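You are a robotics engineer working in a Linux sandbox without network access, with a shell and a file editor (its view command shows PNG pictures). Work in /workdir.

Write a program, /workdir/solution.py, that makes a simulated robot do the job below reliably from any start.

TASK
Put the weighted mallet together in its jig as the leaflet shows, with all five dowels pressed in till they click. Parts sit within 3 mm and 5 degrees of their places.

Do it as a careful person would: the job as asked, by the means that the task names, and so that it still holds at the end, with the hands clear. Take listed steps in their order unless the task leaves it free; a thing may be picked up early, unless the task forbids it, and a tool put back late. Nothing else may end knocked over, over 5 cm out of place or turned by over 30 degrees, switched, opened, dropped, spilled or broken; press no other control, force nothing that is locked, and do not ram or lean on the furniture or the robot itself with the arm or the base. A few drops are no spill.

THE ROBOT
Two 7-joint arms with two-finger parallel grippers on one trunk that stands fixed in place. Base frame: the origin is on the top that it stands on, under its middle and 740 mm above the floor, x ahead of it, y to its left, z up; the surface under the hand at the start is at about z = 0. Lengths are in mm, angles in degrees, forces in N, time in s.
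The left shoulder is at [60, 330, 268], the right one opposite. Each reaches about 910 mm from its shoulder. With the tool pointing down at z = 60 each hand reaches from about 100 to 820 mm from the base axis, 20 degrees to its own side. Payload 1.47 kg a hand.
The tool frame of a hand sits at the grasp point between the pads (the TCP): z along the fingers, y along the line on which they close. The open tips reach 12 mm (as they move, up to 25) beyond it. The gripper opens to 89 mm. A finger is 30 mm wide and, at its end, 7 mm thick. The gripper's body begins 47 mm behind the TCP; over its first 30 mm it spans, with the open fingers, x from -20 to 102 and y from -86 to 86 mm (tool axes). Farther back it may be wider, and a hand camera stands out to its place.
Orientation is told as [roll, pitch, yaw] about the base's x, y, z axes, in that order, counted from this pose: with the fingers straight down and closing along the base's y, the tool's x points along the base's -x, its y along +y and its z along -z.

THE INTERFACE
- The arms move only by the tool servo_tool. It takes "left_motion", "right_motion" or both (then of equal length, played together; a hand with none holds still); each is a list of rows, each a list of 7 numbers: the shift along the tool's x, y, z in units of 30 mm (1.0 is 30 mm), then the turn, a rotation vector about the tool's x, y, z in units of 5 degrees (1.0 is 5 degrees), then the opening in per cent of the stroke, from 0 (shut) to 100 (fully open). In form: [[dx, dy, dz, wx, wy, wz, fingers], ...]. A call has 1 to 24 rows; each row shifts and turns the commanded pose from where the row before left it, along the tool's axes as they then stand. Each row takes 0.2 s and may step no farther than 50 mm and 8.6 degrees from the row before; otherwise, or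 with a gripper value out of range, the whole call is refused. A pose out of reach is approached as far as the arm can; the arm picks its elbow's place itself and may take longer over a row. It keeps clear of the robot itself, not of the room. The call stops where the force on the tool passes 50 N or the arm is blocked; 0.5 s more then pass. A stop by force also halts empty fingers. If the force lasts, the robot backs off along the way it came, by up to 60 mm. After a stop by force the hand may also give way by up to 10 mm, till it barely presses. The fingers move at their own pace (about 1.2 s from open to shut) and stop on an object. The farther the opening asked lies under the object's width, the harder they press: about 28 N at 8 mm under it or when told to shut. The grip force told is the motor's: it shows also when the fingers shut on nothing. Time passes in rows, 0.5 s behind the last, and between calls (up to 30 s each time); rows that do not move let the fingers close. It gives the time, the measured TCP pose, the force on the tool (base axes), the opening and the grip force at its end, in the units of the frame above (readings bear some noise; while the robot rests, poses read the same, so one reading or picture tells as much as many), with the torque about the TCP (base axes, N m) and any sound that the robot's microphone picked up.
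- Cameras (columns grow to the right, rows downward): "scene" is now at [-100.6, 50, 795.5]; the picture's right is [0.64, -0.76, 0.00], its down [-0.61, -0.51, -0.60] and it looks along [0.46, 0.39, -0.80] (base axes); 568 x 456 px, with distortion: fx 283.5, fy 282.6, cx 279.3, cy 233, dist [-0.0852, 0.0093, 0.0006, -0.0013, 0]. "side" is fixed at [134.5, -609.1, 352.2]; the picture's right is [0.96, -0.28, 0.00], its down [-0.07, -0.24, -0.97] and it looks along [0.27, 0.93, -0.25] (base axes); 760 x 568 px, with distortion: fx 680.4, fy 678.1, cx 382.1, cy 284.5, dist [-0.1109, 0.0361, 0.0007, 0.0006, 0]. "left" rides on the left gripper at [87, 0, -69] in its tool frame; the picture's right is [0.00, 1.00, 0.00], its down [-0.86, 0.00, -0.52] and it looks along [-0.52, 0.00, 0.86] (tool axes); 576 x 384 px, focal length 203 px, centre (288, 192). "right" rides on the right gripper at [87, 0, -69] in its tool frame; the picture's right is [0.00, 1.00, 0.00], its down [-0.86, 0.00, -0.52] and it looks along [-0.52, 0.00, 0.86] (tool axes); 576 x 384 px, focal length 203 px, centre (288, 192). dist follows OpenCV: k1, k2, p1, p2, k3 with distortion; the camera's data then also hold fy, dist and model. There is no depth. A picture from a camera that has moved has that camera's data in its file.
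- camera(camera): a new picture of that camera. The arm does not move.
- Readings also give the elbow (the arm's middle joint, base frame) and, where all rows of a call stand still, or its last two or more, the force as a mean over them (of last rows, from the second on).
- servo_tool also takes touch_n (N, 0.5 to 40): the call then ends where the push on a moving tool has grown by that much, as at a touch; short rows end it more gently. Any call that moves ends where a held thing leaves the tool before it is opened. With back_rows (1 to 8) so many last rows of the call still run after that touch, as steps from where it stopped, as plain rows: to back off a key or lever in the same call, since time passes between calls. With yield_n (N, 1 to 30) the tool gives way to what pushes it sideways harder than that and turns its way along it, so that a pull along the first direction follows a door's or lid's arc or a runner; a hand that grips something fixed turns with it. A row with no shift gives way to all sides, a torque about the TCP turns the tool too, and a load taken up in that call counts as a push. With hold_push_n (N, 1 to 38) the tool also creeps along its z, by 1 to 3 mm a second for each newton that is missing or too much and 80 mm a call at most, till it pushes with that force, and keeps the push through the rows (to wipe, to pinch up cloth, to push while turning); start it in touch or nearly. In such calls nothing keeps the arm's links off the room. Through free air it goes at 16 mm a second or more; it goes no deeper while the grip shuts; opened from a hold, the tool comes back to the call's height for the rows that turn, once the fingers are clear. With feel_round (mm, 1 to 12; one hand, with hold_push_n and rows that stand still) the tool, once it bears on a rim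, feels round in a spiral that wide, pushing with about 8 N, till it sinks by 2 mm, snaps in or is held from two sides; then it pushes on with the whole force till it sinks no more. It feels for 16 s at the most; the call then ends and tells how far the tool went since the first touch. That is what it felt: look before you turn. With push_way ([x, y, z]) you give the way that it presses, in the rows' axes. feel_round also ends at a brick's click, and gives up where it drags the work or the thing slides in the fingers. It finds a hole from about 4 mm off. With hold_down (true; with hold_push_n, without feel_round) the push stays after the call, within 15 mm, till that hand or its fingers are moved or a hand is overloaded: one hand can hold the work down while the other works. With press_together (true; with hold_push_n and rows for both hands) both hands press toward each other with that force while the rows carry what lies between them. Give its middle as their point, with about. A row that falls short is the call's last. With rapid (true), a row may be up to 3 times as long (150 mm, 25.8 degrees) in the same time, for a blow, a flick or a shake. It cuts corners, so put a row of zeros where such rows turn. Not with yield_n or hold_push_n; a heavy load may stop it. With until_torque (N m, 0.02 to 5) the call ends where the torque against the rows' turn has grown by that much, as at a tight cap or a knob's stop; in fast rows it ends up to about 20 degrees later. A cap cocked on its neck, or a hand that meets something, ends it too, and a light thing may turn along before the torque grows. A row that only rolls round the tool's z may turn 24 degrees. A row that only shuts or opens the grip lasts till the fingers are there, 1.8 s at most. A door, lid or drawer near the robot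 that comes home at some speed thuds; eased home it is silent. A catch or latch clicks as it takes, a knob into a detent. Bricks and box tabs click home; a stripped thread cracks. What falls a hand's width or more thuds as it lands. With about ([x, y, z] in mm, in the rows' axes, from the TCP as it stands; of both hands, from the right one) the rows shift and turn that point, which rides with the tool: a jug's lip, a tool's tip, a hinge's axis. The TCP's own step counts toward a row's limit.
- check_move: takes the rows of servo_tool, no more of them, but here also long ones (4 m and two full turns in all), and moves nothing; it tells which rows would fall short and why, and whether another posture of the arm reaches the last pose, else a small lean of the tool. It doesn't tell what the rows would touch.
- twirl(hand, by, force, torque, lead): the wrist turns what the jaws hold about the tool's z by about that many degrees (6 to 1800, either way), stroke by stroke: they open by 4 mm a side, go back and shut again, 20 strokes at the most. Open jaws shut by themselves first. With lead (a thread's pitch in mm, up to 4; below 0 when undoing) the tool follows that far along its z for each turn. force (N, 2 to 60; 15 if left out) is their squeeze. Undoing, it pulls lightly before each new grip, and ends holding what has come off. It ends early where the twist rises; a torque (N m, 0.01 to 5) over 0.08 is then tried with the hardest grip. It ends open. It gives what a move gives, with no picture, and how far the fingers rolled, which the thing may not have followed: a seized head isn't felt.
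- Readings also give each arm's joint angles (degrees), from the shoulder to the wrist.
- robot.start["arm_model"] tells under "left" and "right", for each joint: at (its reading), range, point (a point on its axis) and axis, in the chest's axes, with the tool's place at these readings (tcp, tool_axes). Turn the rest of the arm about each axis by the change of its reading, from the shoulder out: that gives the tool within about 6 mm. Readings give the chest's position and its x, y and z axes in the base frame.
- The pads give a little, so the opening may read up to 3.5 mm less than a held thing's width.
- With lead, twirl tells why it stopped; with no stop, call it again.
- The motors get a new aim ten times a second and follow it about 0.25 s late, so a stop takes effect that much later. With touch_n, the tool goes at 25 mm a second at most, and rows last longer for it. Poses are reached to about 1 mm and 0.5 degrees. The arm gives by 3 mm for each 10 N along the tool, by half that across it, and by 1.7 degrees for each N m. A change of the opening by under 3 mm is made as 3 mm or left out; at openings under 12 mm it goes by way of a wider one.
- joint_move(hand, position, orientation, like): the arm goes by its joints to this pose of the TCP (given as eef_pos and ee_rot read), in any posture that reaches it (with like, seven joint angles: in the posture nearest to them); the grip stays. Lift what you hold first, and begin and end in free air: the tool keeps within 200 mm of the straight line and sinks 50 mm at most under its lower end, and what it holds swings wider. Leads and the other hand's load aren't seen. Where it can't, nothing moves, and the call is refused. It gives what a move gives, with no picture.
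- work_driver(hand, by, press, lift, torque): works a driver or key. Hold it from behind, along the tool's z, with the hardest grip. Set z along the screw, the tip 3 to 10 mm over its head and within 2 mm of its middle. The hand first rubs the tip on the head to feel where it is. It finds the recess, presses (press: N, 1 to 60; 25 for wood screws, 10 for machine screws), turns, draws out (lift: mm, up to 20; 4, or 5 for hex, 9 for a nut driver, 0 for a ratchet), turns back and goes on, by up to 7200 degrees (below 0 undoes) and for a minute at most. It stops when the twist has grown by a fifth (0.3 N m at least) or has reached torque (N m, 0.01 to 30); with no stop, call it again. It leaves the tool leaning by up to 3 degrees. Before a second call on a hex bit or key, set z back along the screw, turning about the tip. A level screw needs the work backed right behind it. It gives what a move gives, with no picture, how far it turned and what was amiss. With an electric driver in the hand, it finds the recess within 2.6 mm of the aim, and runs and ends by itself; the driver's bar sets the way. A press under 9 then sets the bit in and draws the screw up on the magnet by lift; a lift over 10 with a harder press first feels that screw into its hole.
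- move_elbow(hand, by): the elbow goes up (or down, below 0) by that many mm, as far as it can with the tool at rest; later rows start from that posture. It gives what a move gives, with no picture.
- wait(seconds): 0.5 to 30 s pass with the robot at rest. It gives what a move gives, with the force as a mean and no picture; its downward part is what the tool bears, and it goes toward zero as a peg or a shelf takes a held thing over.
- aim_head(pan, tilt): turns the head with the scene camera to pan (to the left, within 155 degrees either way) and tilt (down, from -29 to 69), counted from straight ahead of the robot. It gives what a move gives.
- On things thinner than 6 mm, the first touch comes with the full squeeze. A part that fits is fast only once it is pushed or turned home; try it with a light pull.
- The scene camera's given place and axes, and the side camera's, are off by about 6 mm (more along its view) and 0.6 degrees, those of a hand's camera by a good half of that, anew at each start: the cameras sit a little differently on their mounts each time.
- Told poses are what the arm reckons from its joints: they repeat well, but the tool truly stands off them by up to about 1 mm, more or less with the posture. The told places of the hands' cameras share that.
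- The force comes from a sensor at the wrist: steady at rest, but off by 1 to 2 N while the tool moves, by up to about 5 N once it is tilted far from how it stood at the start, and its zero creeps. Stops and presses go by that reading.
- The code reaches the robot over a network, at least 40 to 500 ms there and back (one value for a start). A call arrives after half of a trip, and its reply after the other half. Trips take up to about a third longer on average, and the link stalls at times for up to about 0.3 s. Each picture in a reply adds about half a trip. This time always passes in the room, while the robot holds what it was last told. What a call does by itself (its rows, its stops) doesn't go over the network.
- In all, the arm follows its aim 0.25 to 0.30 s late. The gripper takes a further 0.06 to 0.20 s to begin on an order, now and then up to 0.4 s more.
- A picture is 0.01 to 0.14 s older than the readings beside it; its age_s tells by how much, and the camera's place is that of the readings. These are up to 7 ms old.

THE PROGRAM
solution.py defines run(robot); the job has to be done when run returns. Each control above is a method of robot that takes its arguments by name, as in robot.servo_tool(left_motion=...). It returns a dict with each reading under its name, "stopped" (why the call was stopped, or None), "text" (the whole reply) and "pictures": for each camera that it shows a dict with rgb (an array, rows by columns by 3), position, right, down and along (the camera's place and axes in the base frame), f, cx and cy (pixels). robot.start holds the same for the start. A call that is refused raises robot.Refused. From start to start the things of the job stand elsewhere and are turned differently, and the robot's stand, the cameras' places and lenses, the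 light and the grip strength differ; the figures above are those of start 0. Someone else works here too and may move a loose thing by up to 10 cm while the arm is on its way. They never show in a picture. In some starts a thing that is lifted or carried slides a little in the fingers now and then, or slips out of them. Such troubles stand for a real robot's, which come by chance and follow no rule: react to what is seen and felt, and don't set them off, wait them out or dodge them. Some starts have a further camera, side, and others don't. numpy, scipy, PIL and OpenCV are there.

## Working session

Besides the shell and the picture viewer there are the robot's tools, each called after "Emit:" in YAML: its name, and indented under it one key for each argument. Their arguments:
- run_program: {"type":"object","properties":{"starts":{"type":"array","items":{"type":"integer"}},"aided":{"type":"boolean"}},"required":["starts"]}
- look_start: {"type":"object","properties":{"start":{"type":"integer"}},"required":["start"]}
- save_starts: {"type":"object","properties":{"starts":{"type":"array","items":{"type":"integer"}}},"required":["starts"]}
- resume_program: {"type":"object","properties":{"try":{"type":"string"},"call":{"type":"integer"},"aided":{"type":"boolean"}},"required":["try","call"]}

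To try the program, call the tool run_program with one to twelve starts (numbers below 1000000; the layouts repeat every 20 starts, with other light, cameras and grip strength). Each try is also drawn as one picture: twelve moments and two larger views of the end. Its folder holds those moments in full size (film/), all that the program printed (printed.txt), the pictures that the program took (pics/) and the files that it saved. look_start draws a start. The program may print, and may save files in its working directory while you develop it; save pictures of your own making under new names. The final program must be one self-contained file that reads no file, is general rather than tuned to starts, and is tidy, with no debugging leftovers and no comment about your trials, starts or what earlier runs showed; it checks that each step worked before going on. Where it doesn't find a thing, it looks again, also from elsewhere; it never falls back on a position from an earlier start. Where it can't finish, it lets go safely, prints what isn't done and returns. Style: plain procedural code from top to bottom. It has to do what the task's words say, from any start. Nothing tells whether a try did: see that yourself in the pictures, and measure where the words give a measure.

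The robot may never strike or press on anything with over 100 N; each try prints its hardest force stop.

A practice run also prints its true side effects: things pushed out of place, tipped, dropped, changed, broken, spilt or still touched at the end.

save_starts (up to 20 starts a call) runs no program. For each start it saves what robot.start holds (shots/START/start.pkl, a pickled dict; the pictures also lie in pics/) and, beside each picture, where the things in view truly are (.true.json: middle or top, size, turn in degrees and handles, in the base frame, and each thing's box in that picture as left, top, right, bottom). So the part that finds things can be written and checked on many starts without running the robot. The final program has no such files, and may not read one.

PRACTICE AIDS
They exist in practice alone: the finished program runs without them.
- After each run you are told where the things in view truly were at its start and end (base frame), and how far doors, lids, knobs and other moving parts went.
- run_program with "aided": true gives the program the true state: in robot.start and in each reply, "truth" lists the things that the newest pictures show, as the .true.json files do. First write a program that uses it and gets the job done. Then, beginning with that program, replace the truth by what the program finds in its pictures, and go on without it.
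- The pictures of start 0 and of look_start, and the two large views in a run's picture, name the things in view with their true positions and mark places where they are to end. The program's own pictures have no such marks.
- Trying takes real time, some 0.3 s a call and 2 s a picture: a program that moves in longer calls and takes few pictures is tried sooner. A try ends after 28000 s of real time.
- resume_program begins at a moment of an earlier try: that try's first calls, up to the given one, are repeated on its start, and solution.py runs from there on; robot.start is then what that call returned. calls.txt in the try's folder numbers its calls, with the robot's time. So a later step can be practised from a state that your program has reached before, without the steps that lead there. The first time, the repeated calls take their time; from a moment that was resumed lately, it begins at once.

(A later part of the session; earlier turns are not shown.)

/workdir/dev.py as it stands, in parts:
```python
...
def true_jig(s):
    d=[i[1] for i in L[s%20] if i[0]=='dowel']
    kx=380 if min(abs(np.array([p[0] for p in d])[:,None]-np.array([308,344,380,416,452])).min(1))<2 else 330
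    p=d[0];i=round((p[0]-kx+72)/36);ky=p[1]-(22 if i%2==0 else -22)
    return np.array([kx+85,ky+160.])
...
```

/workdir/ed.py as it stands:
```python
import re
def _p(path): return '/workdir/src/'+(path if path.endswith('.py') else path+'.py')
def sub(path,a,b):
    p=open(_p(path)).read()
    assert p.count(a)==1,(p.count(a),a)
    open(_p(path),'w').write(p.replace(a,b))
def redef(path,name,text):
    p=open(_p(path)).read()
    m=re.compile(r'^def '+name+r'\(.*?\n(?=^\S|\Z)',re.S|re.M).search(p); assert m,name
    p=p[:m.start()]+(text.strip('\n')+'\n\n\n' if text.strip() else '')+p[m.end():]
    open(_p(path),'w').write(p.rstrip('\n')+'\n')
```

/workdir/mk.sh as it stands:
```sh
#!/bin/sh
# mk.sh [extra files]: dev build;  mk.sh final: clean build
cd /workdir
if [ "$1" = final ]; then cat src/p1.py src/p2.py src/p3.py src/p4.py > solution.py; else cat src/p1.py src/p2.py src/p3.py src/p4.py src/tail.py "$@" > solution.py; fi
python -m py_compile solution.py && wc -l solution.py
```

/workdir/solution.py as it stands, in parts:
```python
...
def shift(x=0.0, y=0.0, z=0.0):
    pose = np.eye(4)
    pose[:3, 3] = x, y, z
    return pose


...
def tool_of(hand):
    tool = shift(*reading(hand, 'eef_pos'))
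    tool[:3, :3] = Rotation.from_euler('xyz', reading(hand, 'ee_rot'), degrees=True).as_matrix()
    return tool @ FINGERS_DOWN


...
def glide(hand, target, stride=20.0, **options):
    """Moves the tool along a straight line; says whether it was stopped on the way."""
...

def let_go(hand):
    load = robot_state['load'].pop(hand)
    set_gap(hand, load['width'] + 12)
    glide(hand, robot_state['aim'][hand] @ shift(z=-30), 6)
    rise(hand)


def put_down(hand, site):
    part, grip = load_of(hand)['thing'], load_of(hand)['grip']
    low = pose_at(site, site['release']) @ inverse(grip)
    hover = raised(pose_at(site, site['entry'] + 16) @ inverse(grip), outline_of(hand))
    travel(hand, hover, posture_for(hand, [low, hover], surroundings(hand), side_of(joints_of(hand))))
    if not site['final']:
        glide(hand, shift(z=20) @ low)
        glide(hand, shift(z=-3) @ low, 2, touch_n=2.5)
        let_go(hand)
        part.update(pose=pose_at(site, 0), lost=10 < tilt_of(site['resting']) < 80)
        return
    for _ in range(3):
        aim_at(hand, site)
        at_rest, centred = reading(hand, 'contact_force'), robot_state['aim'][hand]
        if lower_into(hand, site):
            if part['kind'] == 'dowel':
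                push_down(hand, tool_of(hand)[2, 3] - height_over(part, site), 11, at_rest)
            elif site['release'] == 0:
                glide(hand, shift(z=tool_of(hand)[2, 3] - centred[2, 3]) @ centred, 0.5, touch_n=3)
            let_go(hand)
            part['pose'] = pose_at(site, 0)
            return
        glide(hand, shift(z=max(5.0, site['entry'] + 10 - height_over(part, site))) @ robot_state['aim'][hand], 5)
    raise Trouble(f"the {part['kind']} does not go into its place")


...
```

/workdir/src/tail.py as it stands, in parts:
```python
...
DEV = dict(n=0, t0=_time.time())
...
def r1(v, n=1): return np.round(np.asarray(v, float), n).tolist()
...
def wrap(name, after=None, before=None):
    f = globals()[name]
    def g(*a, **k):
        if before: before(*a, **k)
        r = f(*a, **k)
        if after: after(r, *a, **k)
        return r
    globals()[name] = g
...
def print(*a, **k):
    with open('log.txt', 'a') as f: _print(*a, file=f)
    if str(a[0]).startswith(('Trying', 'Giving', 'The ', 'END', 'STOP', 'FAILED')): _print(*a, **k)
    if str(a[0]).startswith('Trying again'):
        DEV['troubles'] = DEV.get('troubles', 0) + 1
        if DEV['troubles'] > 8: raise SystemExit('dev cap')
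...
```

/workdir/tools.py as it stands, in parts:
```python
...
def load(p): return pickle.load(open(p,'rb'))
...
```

```bash
cd /workdir && cat > t24.py <<'E'
exec(open('/workdir/dev.py').read())
import glob
for run in sorted(sum([glob.glob(g) for g in sys.argv[1:]],[])):
    s=int(run.split('start')[1]); J=true_jig(s)
    fs=sorted(glob.glob(f'{run}/v*.pkl'))
    if not fs: continue
    d=load(fs[-1])
    if not any(t['kind']=='red cheek' and np.linalg.norm(t['pose'][:2,3]-J)<6 for t in d['things']): continue
    tr={}
    for f in fs[::-1][:8]:
        cur={}
        for i in load(f)['truth'] or []: cur.setdefault(i['name'],[]).append(i)
        for k,v in cur.items():
            if len(v)>len(tr.get(k,[])): tr[k]=v
    out=f'{run[5:]:14s}'
    for name,offs in (('marked cheek',[(0,0)]),('mallet handle',[(-95,0)]),('core block',[(0,41),(0,-41)]),('brass weight',[(0,41),(0,-41)]),('red cheek',[(0,0)])):
        out+=f' |{name[:3]}'
        for o in offs:
            c=min(tr.get(name,[dict(centre=[0,0,0],yaw=0)]),key=lambda i:np.linalg.norm(np.array(i['centre'][:2])-J-o))
            e=np.array(c['centre'][:2])-J-o
            out+=f" {e[0]:+.0f},{e[1]:+.0f}"+(f"/{(c['yaw']+45)%90-45:+.0f}" if 'weight' not in name else '')
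    print(out)
E
python t24.py 'runs/01[0-6]_*'
```

```text
011_start1     |mar +0,+1/+0 |mal -10,+107/-2 |cor +1,+1/+0 +0,+1/+0 |bra +1,+1 +0,+1 |red +1,+0/+0
011_start12    |mar -1,+0/+0 |mal +0,-1/+0 |cor -1,-1/+0 -1,-1/+0 |bra -1,-1 -1,+81 |red -1,-1/+1
011_start2     |mar -1,+1/+0 |mal +2,+121/-23 |cor -1,+1/+1 -1,+1/-3 |bra -1,+1 -1,+0 |red +0,+2/+0
012_start10    |mar -1,+0/+0 |mal +0,+0/+0 |cor +0,+0/+0 -1,-1/-1 |bra +0,+0 -1,-1 |red -1,+0/+0
012_start3     |mar +0,+0/+0 |mal +1,+0/+0 |cor -1,+1/+0 +0,+1/+0 |bra -1,+1 +0,+1 |red +0,+0/+0
012_start4     |mar +0,+1/+0 |mal +0,+0/+0 |cor +0,+1/+1 +0,+1/+0 |bra +0,+0 +0,+1 |red +0,+0/+0
012_start6     |mar +0,+1/+0 |mal +1,+0/+0 |cor +0,+1/+0 +0,+1/+1 |bra +0,+1 +0,+1 |red +0,+1/+0
013_start13    |mar -1,+1/+0 |mal +0,+0/+0 |cor +0,+1/+0 -1,+1/+1 |bra +0,+1 -1,+1 |red -1,+1/+0
013_start14    |mar +0,+1/+0 |mal +1,+0/+1 |cor +1,+2/+0 +1,+1/+0 |bra +1,+2 +1,+1 |red +2,+2/+0
013_start16    |mar +1,-1/+0 |mal +2,-1/+0 |cor +1,+0/+0 +1,-1/+0 |bra +1,+0 +0,+0 |red +2,-1/+0
013_start18    |mar -1,+0/+0 |mal +0,+0/+0 |cor +0,+0/+0 -1,+0/+0 |bra +0,+0 -1,+0 |red -1,-1/-1
013_start25    |mar +1,+0/+0 |mal +2,+0/+0 |cor +1,+0/+0 +1,+0/+0 |bra +0,+0 +0,+0 |red +1,+0/+0
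013_start7     |mar -1,+1/+0 |mal +0,+1/+0 |cor -1,+1/+0 -1,+1/+0 |bra -1,+2 -2,+1 |red -1,+0/+0
014_start11    |mar +1,+1/+0 |mal +1,+1/+0 |cor +1,+1/+0 +0,+0/+0 |bra +1,+1 +0,+0 |red +0,+0/+0
014_start15    |mar +0,+0/+0 |mal +1,-1/+0 |cor -1,+0/+0 +0,+0/+0 |bra -1,+0 +0,+1 |red +0,+0/+0
014_start8     |mar +0,+0/+0 |mal +1,+0/+0 |cor +0,+0/+0 +1,+0/+0 |bra +0,+1 +1,+0 |red +0,+0/+0
014_start9     |mar +0,+1/+0 |mal +1,+0/+0 |cor +0,+1/+0 +1,+1/+0 |bra +0,+2 +1,+1 |red +0,+0/+0
015_start17    |mar -1,+0/+0 |mal +0,+1/+0 |cor +0,+0/+0 -1,+0/-1 |bra +0,+1 -1,+0 |red -1,+0/+0
015_start19    |mar +0,+1/+0 |mal +0,+0/+0 |cor -1,+0/+0 -1,+1/+0 |bra +0,+1 -1,+0 |red +0,+0/+0
015_start38    |mar +0,+0/+0 |mal +1,+0/+0 |cor +0,-1/+0 +0,+0/+0 |bra -1,-1 +0,+0 |red +0,+0/+0
015_start45    |mar +0,+0/+0 |mal +1,+0/+0 |cor +0,+1/+0 +0,+0/+0 |bra +0,+0 -1,+0 |red +0,+0/+0
016_start101   |mar +0,+0/+0 |mal +0,+0/+0 |cor +0,+1/+0 +0,+1/+0 |bra -1,+1 +0,+1 |red +0,+0/+0
016_start102   |mar -1,+1/+0 |mal +0,+1/+0 |cor -1,+1/+0 -2,+1/-1 |bra -1,+1 -1,+1 |red -2,+2/+0
016_start104   |mar +0,-1/+0 |mal +0,-1/+0 |cor +0,-1/+0 +1,+0/+0 |bra +0,-1 +0,+0 |red +1,+0/+0
016_start106   |mar +0,+1/+0 |mal +0,+0/+0 |cor +0,+1/+0 -1,+1/+0 |bra +0,+1 -1,+1 |red +0,+0/+0
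016_start107   |mar +0,+0/+0 |mal +0,+0/+0 |cor +0,+0/+0 +1,+0/+1 |bra +0,+0 +0,+1 |red +0,+0/+0
016_start110   |mar +0,+0/+0 |mal +1,+1/+0 |cor +0,+0/+0 +0,+0/+0 |bra -1,+0 +1,+0 |red +0,+1/+0
016_start111   |mar +0,+0/+0 |mal +1,+0/+0 |cor +0,+1/+0 +0,+0/+0 |bra +0,+1 +0,+1 |red +0,+0/+0
016_start112   |mar +0,+1/+0 |mal +0,+1/+0 |cor +0,+0/+0 +0,+1/+0 |bra +0,+1 +1,+1 |red +0,+0/+0
016_start113   |mar +0,+0/+0 |mal +0,+0/+0 |cor +0,+0/+0 -1,+1/+0 |bra +0,+0 -1,+1 |red +0,+0/+0
016_start114   |mar +1,+1/+0 |mal +1,+0/+0 |cor +0,+1/+0 +1,+1/+0 |bra +1,+1 +1,+0 |red +0,+1/+0
```

```bash
cd /workdir && for r in 013_start14 013_start16; do grep -v "^ *$" runs/$r/printed.txt | cut -c1-200 | grep -v "jm \|look " | awk '/STEP \(.red/{p=1} p' | tail -9; done;  grep -h "lowered" runs/016_*/log.txt | sed 's/height [-0-9.]*//' | sort | uniq -c; grep -c "servo" runs/016_*/log.txt; for r in runs/016_start1*; do awk '/^STEP/{k=$2 $3} /lowered/{if(t) print k, "touch above"; t=0} /servo.*gap [1-9]/{ if ($0 ~ /stopped in row/) last=$0 }' $r/log.txt; done | sort | uniq -c
```

```text
  grip 0.70 d [0.0, 0.0, 0.0] rot [0.1, 0.0, 0.0] reg [0.1, 0.1, -0.3] red cheek [465.8, 200.4, 82.0] yaw 179.7 tilt 0.2 | err [-0.2, 0.4, 0.0] dyaw -0.3 ttilt 0
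    servo [466.1, 200.1, 90.5] aim [465.2, 200.0, 69.7] F [0.9, 0.2, 0.4] gap 58.0  stopped in row 6 (left hand): the force on the tool changed by as much
    servo [466.6, 199.4, 82.8] aim [465.2, 200.0, 90.5] F [1.1, 0.4, 0.8] gap 58.0  FEEL stopped in row 3 (left hand): it sank and bears again, or is held from
    servo [466.7, 199.3, 82.8] aim [466.6, 199.4, 69.4] F [0.8, 0.4, 0.7] gap 58.0  stopped in row 3 (left hand): the force on the tool changed by as much
    servo [466.5, 202.3, 71.5] aim [466.6, 199.4, 82.8] F [0.3, 0.5, 1.5] gap 58.0  FEEL stopped in row 3 (left hand): it sank and bears again, or is held from
  lowered True height -0.9 (release 0, entry 18)
  inspect 0.5 [0.66, 0.66, 0.31, 0.27, 0.18, 0.25] off [0.9, 0.8, 0.5] red cheek [466.6, 201.0, 57.5] yaw -0.3 tilt 0.1 | err [-0.4, -1.0, 0.5] dyaw -0.3 ttilt 0
The mallet is put together.
END [971s] real 552 looks 96
  grip 0.77 d [-0.1, 0.2, 0.6] rot [-0.0, 0.0, 0.1] reg [0.2, 0.6, -0.2] red cheek [465.1, 151.9, 90.0] yaw 179.1 tilt 0.2 | err [0.1, 0.9, -0.0] dyaw 0.1 ttilt 0
  grip 0.79 d [0.0, -0.0, -0.0] rot [0.0, 0.0, -0.0] reg [0.2, 0.4, -0.3] red cheek [464.5, 150.3, 81.8] yaw 179.6 tilt 0.3 | err [0.5, 0.3, -0.2] dyaw -0.4 ttilt 0
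  grip 0.77 d [-0.0, 0.0, 0.0] rot [0.0, 0.0, -0.0] reg [0.2, 0.5, -0.3] red cheek [465.4, 150.5, 82.4] yaw 179.1 tilt 0.2 | err [0.4, 0.5, 0.4] dyaw 0.1 ttilt 0
    servo [465.1, 149.9, 90.4] aim [464.8, 150.0, 69.8] F [0.7, -0.1, 0.3] gap 58.0  stopped in row 6 (left hand): the force on the tool changed by as much
    servo [466.6, 148.7, 72.9] aim [464.8, 150.0, 90.4] F [0.0, 0.2, 0.2] gap 58.0  FEEL stopped in row 3 (left hand): it sank and bears again, or is held from
  lowered True height 0.1 (release 0, entry 18)
  inspect 0.4 [0.77, 0.76, 0.34, 0.34, 0.3, 0.22] off [1.9, -1.6, 0.4] red cheek [466.8, 149.0, 57.4] yaw -0.2 tilt 0.2 | err [-0.2, 0.0, 0.4] dyaw -0.2 ttilt 0
The mallet is put together.
END [690s] real 405 looks 65
     10   lowered True  (release 0, entry 18)
     30   lowered True  (release 0, entry 40)
     20   lowered True  (release 14, entry 22)
     12   lowered True  (release 4, entry 8)
     51   lowered True  (release 5, entry 14)
runs/016_start100/log.txt:4
runs/016_start101/log.txt:24
runs/016_start102/log.txt:21
runs/016_start103/log.txt:1
runs/016_start104/log.txt:22
runs/016_start106/log.txt:22
runs/016_start107/log.txt:25
runs/016_start110/log.txt:25
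runs/016_start111/log.txt:29
runs/016_start112/log.txt:22
runs/016_start113/log.txt:27
runs/016_start114/log.txt:22
```

```bash
cd /workdir && for r in 016_start101 016_start104 016_start110; do grep -v "^ *$" runs/$r/log.txt | cut -c1-150 | grep -v "jm \|look \|confirm\|pick" | awk '/STEP \(.handle/{p=1} p' | grep -v "grip 0" | sed 's/stopped in row.*//' ; done | head -90
```

```text
STEP ('handle', 0, 0) [404s] real 313
  lowered True height -1.0 (release 0, entry 40)
  inspect -1.0 [0.7, 0.7, 0.59, 0.55, 0.36, 0.31, 0.32, 0.29, 0.21, 0.19, 0.16] off [-0.9, -0.1, -1.0] handle [369.7, 149.9, 36.0] yaw -0.1 tilt 0.5 |
STEP ('block', 0, 41) [440s] real 339
    servo [465.1, 191.0, 55.1] aim [464.9, 190.8, 51.5] F [0.0, -0.2, 0.8] gap 58.0  
  lowered True height 0.6 (release 0, entry 40)
  inspect 0.2 [0.85, 0.85, 0.25, 0.23, 0.29, 0.31, 0.31, 0.21, 0.22, 0.29, 0.25] off [0.0, 0.4, 0.2] block [464.8, 191.6, 37.2] yaw -0.0 tilt 0.2 | er
STEP ('block', 0, -41) [479s] real 369
    servo [465.1, 106.2, 58.9] aim [464.7, 105.8, 55.7] F [0.5, -0.6, 0.8] gap 58.0  
  lowered True height 0.8 (release 0, entry 40)
  inspect -0.0 [0.8, 0.8, 0.78, 0.13, 0.21, 0.26, 0.27, 0.25, 0.17, 0.13, 0.1] off [0.1, 0.1, -0.0] block [465.0, 109.2, 37.0] yaw 0.1 tilt 0.1 | err 
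STEP ('weight', 0, 41) [515s] real 398
  lowered True height 14.4 (release 14, entry 22)
  inspect 3.4 [0.55, 0.57, 0.58, 0.23, 0.2, 0.19, 0.11] off [-0.7, 0.2, 3.4] weight [464.1, 191.7, 39.9] yaw 0.1 tilt 0.0 | err [0.1, -0.3, 2.9] ttilt
    servo [464.4, 191.8, 72.3] aim [464.1, 191.7, 65.4] F [-0.6, -0.1, 1.3] gap 0.0  
  pushed to 10 N: tcp z 72.3 clicks 5
  pressed 10: felt 0.9
  inspect 0.1 [0.85, 0.55, 0.54, 0.19, 0.15, 0.33, 0.27] off [-0.6, 0.1, 0.1] weight [464.2, 191.6, 36.6] yaw 0.1 tilt 0.1 | err [0.2, -0.4, -0.4] tti
STEP ('weight', 0, -41) [572s] real 448
  lowered True height 13.2 (release 14, entry 22)
  inspect 2.7 [0.6, 0.61, 0.6, 0.19, 0.13, 0.16, 0.09] off [-0.6, 0.1, 2.7] weight [464.5, 109.3, 39.2] yaw 0.1 tilt 0.0 | err [-0.5, -0.7, 2.2] ttilt
    servo [465.0, 109.2, 72.2] aim [464.5, 109.3, 65.4] F [-0.2, -0.3, 1.0] gap 0.0  
  pushed to 10 N: tcp z 72.1 clicks 5
  pressed 10: felt 0.7
  inspect 0.2 [0.85, 0.84, 0.53, 0.16, 0.1, 0.26, 0.26] off [0.1, 0.1, 0.2] weight [465.1, 109.4, 36.7] yaw 0.1 tilt 0.0 | err [0.1, -0.6, -0.3] ttilt
STEP ('red cheek', 0, 0) [624s] real 489
    servo [464.7, 149.3, 72.7] aim [464.4, 149.4, 68.9] F [-0.1, -0.3, 0.6] gap 58.0  
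  lowered True height 0.5 (release 0, entry 18)
  inspect 0.7 [0.76, 0.77, 0.76, 0.38, 0.19, 0.19] off [-0.1, -0.4, 0.7] red cheek [464.7, 149.8, 57.7] yaw 0.3 tilt 0.1 | err [-0.3, -0.2, 0.7] dyaw 
The mallet is put together.
END [664s] real 520 looks 65
STEP ('handle', 0, 0) [399s] real 308
    servo [376.1, 150.5, 58.4] aim [376.4, 150.5, 55.1] F [-0.2, 0.1, -1.1] gap 32.1  
  lowered True height 0.2 (release 0, entry 40)
  inspect -0.5 [0.64, 0.59, 0.53, 0.49, 0.36, 0.27, 0.25, 0.16, 0.13, 0.12, 0.12] off [0.1, -0.1, -0.5] handle [371.8, 150.6, 36.5] yaw -0.1 tilt 0.6 
STEP ('block', 0, 41) [439s] real 335
    servo [466.0, 191.3, 93.5] aim [465.3, 191.6, 52.0] F [0.0, 0.3, -0.3] gap 58.0  
  lowered True height 0.2 (release 0, entry 40)
  inspect -0.1 [0.78, 0.77, 0.2, 0.19, 0.22, 0.22, 0.23, 0.15, 0.24, 0.2, 0.19] off [-0.5, 0.1, -0.1] block [465.7, 191.5, 36.9] yaw -0.6 tilt 0.2 | e
STEP ('block', 0, -41) [492s] real 379
  lowered True height -0.0 (release 0, entry 40)
  inspect -0.3 [0.7, 0.69, 0.14, 0.11, 0.2, 0.17, 0.2, 0.11, 0.11, 0.06, 0.06] off [-0.1, -0.2, -0.3] block [465.6, 109.2, 36.7] yaw -0.1 tilt 0.2 | e
STEP ('weight', 0, 41) [537s] real 426
  lowered True height 13.0 (release 14, entry 22)
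  inspect 3.7 [0.64, 0.68, 0.27, 0.15, 0.16, 0.22, 0.09] off [0.2, 0.0, 3.7] weight [465.8, 191.6, 40.2] yaw -0.3 tilt 0.0 | err [1.8, 0.6, 3.2] ttilt
    servo [466.0, 191.1, 72.0] aim [465.8, 191.6, 65.4] F [-0.7, 0.3, 0.5] gap 0.0  
  pushed to 10 N: tcp z 72.0 clicks 5
  pressed 10: felt 0.6
  inspect 0.4 [0.82, 0.84, 0.47, 0.08, 0.26, 0.25, 0.21] off [-0.2, 0.1, 0.4] weight [465.5, 191.6, 36.9] yaw -0.3 tilt 0.0 | err [0.5, 0.6, -0.1] tti
STEP ('weight', 0, -41) [616s] real 516
  lowered True height 14.1 (release 14, entry 22)
  inspect 2.3 [0.46, 0.49, 0.49, 0.17, 0.11, 0.16, 0.11] off [-0.6, -0.0, 2.3] weight [465.0, 109.3, 38.8] yaw -0.3 tilt 0.0 | err [0.0, 0.3, 1.8] tti
    servo [465.5, 109.1, 71.9] aim [465.0, 109.3, 65.4] F [-0.1, -0.1, 0.1] gap 0.0  
  pushed to 10 N: tcp z 71.9 clicks 5
  pressed 10: felt 0.5
  inspect 0.3 [0.82, 0.84, 0.48, 0.07, 0.24, 0.22, 0.21] off [-0.1, 0.2, 0.3] weight [465.5, 109.5, 36.8] yaw -0.3 tilt 0.1 | err [0.5, 0.5, -0.2] tti
STEP ('red cheek', 0, 0) [684s] real 576
    servo [465.6, 150.2, 72.5] aim [465.7, 150.5, 68.8] F [-0.5, 0.4, 0.1] gap 58.0  
  lowered True height -0.0 (release 0, entry 18)
  inspect 0.3 [0.64, 0.65, 0.64, 0.26, 0.13, 0.21] off [0.1, -0.3, 0.3] red cheek [466.0, 150.1, 57.3] yaw 0.2 tilt 0.2 | err [-0.0, 0.1, 0.3] dyaw 0.
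The mallet is put together.
END [724s] real 601 looks 62
STEP ('handle', 0, 0) [518s] real 392
    servo [378.6, 150.5, 58.4] aim [379.0, 150.8, 56.6] F [-0.2, -0.5, 0.0] gap 32.0  
  lowered True height -1.0 (release 0, entry 40)
    servo [378.7, 150.5, 58.4] aim [379.0, 150.8, 58.4] F [-0.7, -0.6, -1.3] gap 32.0  
  inspect -0.9 [0.62, 0.62, 0.53, 0.47, 0.3, 0.33, 0.32, 0.18, 0.16, 0.12, 0.13] off [0.4, 0.0, -0.9] handle [370.9, 151.2, 36.1] yaw -0.6 tilt 0.4 | 
STEP ('block', 0, 41) [568s] real 432
    servo [464.8, 191.0, 56.7] aim [464.3, 190.2, 53.5] F [0.2, 0.1, -0.9] gap 57.9  
  lowered True height 0.6 (release 0, entry 40)
  inspect 0.4 [0.77, 0.78, 0.68, 0.21, 0.23, 0.2, 0.24, 0.26, 0.14, 0.15, 0.18] off [0.2, 0.5, 0.4] block [464.9, 192.4, 37.4] yaw -0.2 tilt 0.1 | err
STEP ('block', 0, -41) [616s] real 468
Trying again, as the block slipped out of the fingers.
  seek block [398.5, -129.1, 93.9] yaw 107.0 tilt 0.2 | err [-0.5, 0.9, 82.9] dyaw -0.0 ttilt 0 [632s]
  anyhow 150 0.79 (3 views) block [396.3, -124.4, 11.0] yaw 103.5 tilt 0.0 | err [0.3, 0.6, 0.0] dyaw -0.5 ttilt 0
  anyhow 150 0.24 (3 views) block [461.3, -262.3, 29.0] yaw -0.5 tilt 90.0 | err [65.3, -137.3, 18.0] dyaw 75.5 ttilt 0
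  anyhow 24 0.79 (3 views) block [396.2, -124.2, 11.0] yaw 103.5 tilt 0.0 | err [0.2, 0.8, 0.0] dyaw -0.5 ttilt 0
  anyhow 24 0.22 (3 views) block [410.7, -105.5, 29.0] yaw 13.1 tilt 90.0 | err [14.7, 19.5, 18.0] dyaw 89.1 ttilt 0
  seek found block [396.2, -124.2, 11.0] yaw 103.5 tilt 0.0 | err [0.2, 0.8, 0.0] dyaw -0.5 ttilt 0
    servo [464.8, 112.4, 79.5] aim [464.5, 111.9, 54.1] F [-0.5, -0.7, 0.4] gap 57.9  
    servo [466.3, 113.0, 56.3] aim [464.5, 111.9, 79.5] F [-0.9, -0.5, 1.2] gap 57.9  FEEL 
  lowered True height -1.2 (release 0, entry 40)
  inspect 0.4 [0.76, 0.74, 0.15, 0.16, 0.22, 0.19, 0.21, 0.14, 0.14, 0.08, 0.09] off [0.2, -0.5, 0.4] block [464.9, 109.4, 37.4] yaw 0.0 tilt 0.2 | er
STEP ('weight', 0, 41) [717s] real 574
  lowered True height 13.6 (release 14, entry 22)
  inspect 2.7 [0.54, 0.55, 0.56, 0.16, 0.1, 0.16, 0.09] off [-0.6, -0.3, 2.7] weight [464.3, 192.0, 39.2] yaw 0.0 tilt 0.0 | err [0.3, 1.0, 2.2] ttilt
    servo [464.6, 192.0, 72.0] aim [464.2, 192.0, 65.4] F [-0.7, -0.2, 0.6] gap 0.0  
  pushed to 10 N: tcp z 72.0 clicks 5
  pressed 10: felt 0.6
  inspect 0.6 [0.84, 0.84, 0.46, 0.08, 0.09, 0.28, 0.23] off [-0.2, -0.0, 0.6] weight [464.6, 192.2, 37.1] yaw 0.0 tilt 0.0 | err [0.6, 1.2, 0.1] ttil
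```

```bash
cd /workdir && cat > t25.py <<'E'
exec(open('/workdir/dev.py').read())
import glob
for run in sys.argv[1:]:
    run='runs/'+run
    s=int(run.split('start')[1]); J=true_jig(s)
    fs=sorted(glob.glob(f'{run}/v*.pkl'))
    for f in fs[-3:]:
        d=load(f)
        print(run[5:],f[-8:-4],d['tag'][0],' '.join(f"{i['name'][:3]}({i['centre'][0]-J[0]:.0f},{i['centre'][1]-J[1]:.0f},{i['centre'][2]:.0f} t{i['tilt']})" for i in d['truth'] if i['name'] in('dowel','red cheek','marked cheek') ))
E
python t25.py 016_start102 013_start14 013_start16 016_start101 016_start106; python - <<'E'
import pickle
d=pickle.load(open('/workdir/runs/016_start102/v072.pkl','rb'))
print([i for i in d['truth'] if i['name']=='dowel'][0])
E
```

```text
016_start102 v070 aim_at mar(0,1,17 t0) red(-1,1,90 t0) dow(-20,42,39 t0) dow(-19,-40,39 t0) dow(0,1,38 t1) dow(19,42,38 t0) dow(20,-40,38 t0)
016_start102 v071 aim_at mar(0,1,17 t0) red(0,1,82 t0) dow(-20,42,39 t0) dow(-19,-40,39 t0) dow(0,1,38 t1) dow(19,42,38 t0) dow(20,-40,38 t0)
016_start102 v072 inspect mar(-1,1,17 t0) red(-2,2,57 t0) dow(-21,42,39 t1) dow(-21,-40,39 t2) dow(-1,1,39 t1) dow(18,42,39 t1) dow(18,-40,39 t1)
013_start14 v094 aim_at mar(0,1,17 t0) red(1,0,91 t0) dow(-19,42,39 t1) dow(-19,-40,39 t0) dow(0,1,40 t0) dow(20,42,39 t1) dow(20,-40,38 t1)
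013_start14 v095 aim_at mar(0,1,17 t0) red(1,0,82 t0) dow(-19,42,39 t1) dow(-19,-40,39 t0) dow(0,1,40 t0) dow(20,42,39 t1) dow(20,-40,38 t1)
013_start14 v096 inspect mar(0,1,17 t0) red(2,2,57 t0) dow(-18,42,39 t2) dow(-19,-40,39 t2) dow(1,1,40 t2) dow(21,42,39 t2) dow(20,-40,39 t2)
013_start16 v063 aim_at mar(1,0,17 t0) red(-1,0,82 t0) dow(-19,42,39 t1) dow(-19,-40,39 t1) dow(1,1,39 t2) dow(20,42,38 t0) dow(20,-41,38 t0)
013_start16 v064 aim_at mar(1,0,17 t0) red(0,0,82 t0) dow(-19,42,39 t1) dow(-19,-40,39 t1) dow(1,1,39 t2) dow(20,42,38 t0) dow(20,-41,38 t0)
013_start16 v065 inspect mar(1,-1,17 t0) red(2,-1,57 t0) dow(-18,40,39 t1) dow(-18,-42,39 t1) dow(1,-1,39 t1) dow(21,40,39 t1) dow(21,-42,39 t1)
016_start101 v063 aim_at mar(0,0,17 t0) red(0,1,90 t0) dow(-19,41,39 t0) dow(-20,-41,39 t0) dow(0,0,39 t0) dow(19,41,39 t0) dow(19,-41,39 t0)
016_start101 v064 aim_at mar(0,0,17 t0) red(0,1,82 t0) dow(-19,41,39 t0) dow(-20,-41,39 t0) dow(0,0,39 t0) dow(19,41,39 t0) dow(19,-41,39 t0)
016_start101 v065 inspect mar(0,0,17 t0) red(0,0,57 t0) dow(-20,41,39 t0) dow(-19,-41,39 t0) dow(0,0,39 t0) dow(19,41,39 t0) dow(20,-41,39 t0)
016_start106 v064 aim_at mar(0,1,17 t0) red(0,0,87 t0) dow(-20,42,38 t0) dow(-20,-40,39 t0) dow(0,1,38 t0) dow(19,42,39 t0) dow(19,-40,38 t0)
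016_start106 v065 aim_at mar(0,1,17 t0) red(-1,1,81 t0) dow(-20,42,38 t0) dow(-20,-40,39 t0) dow(0,1,38 t0) dow(19,42,39 t0) dow(19,-40,38 t0)
016_start106 v066 inspect mar(0,1,17 t0) red(0,0,57 t0) dow(-20,42,38 t0) dow(-20,-40,39 t0) dow(0,1,38 t0) dow(19,42,39 t0) dow(19,-40,38 t0)
{'name': 'dowel', 'centre': [444.0, 392.0, 39.0], 'size': [10.0, 10.0, 54.0], 'yaw': -79.0, 'tilt': 1, 'foot_top_z': [12.0, 66.0]}
```

```bash
cd /workdir && python - <<'E'
exec(open('ed.py').read())
sub('p4','''                glide(hand, shift(z=tool_of(hand)[2, 3] - centred[2, 3]) @ centred, 0.5, touch_n=3)
''','''                centre_on(hand, centred)
''')
sub('p4','''def let_go(hand):''','''def centre_on(hand, line):
    """Takes a seated part back to the line on which it was aimed, as the dowels have some play."""
    low = shift(z=tool_of(hand)[2, 3] - line[2, 3]) @ line
    if np.linalg.norm(tool_of(hand)[:2, 3] - line[:2, 3]) > 1.2:
        glide(hand, shift(z=2.5) @ tool_of(hand))
        glide(hand, shift(z=2.5) @ low, 0.5, touch_n=6)
    glide(hand, low, 0.5, touch_n=3)


def let_go(hand):''')
E
cat >> src/tail.py <<'E'
wrap('centre_on', lambda r, hand, line: print('  centred', r1(tool_of(hand)[:2, 3] - line[:2, 3])), lambda hand, line: print('  centring', r1(tool_of(hand)[:2, 3] - line[:2, 3])))
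wrap('find_fixture', lambda r, kind, views: print(f'  fixture {kind} {r:.2f}', DEV['scores']))
E
./mk.sh && python -c "import ast;ast.parse(open('solution.py').read())" && grep -n "feel\|^" runs/016_start102/calls.txt | tail -14
```

```text
1792 solution.py
464:464 801.7 s servo_tool
465:465 802.9 s wait
466:466 803.2 s camera
467:467 805.0 s servo_tool
468:468 807.0 s servo_tool
469:469 825.6 s servo_tool
470:470 827.1 s servo_tool
471:471 828.5 s servo_tool
472:472 830.5 s servo_tool
473:473 831.9 s servo_tool
474:474 833.3 s servo_tool
475:475 834.5 s wait
476:476 834.8 s camera
477:477 836.9 s servo_tool
```

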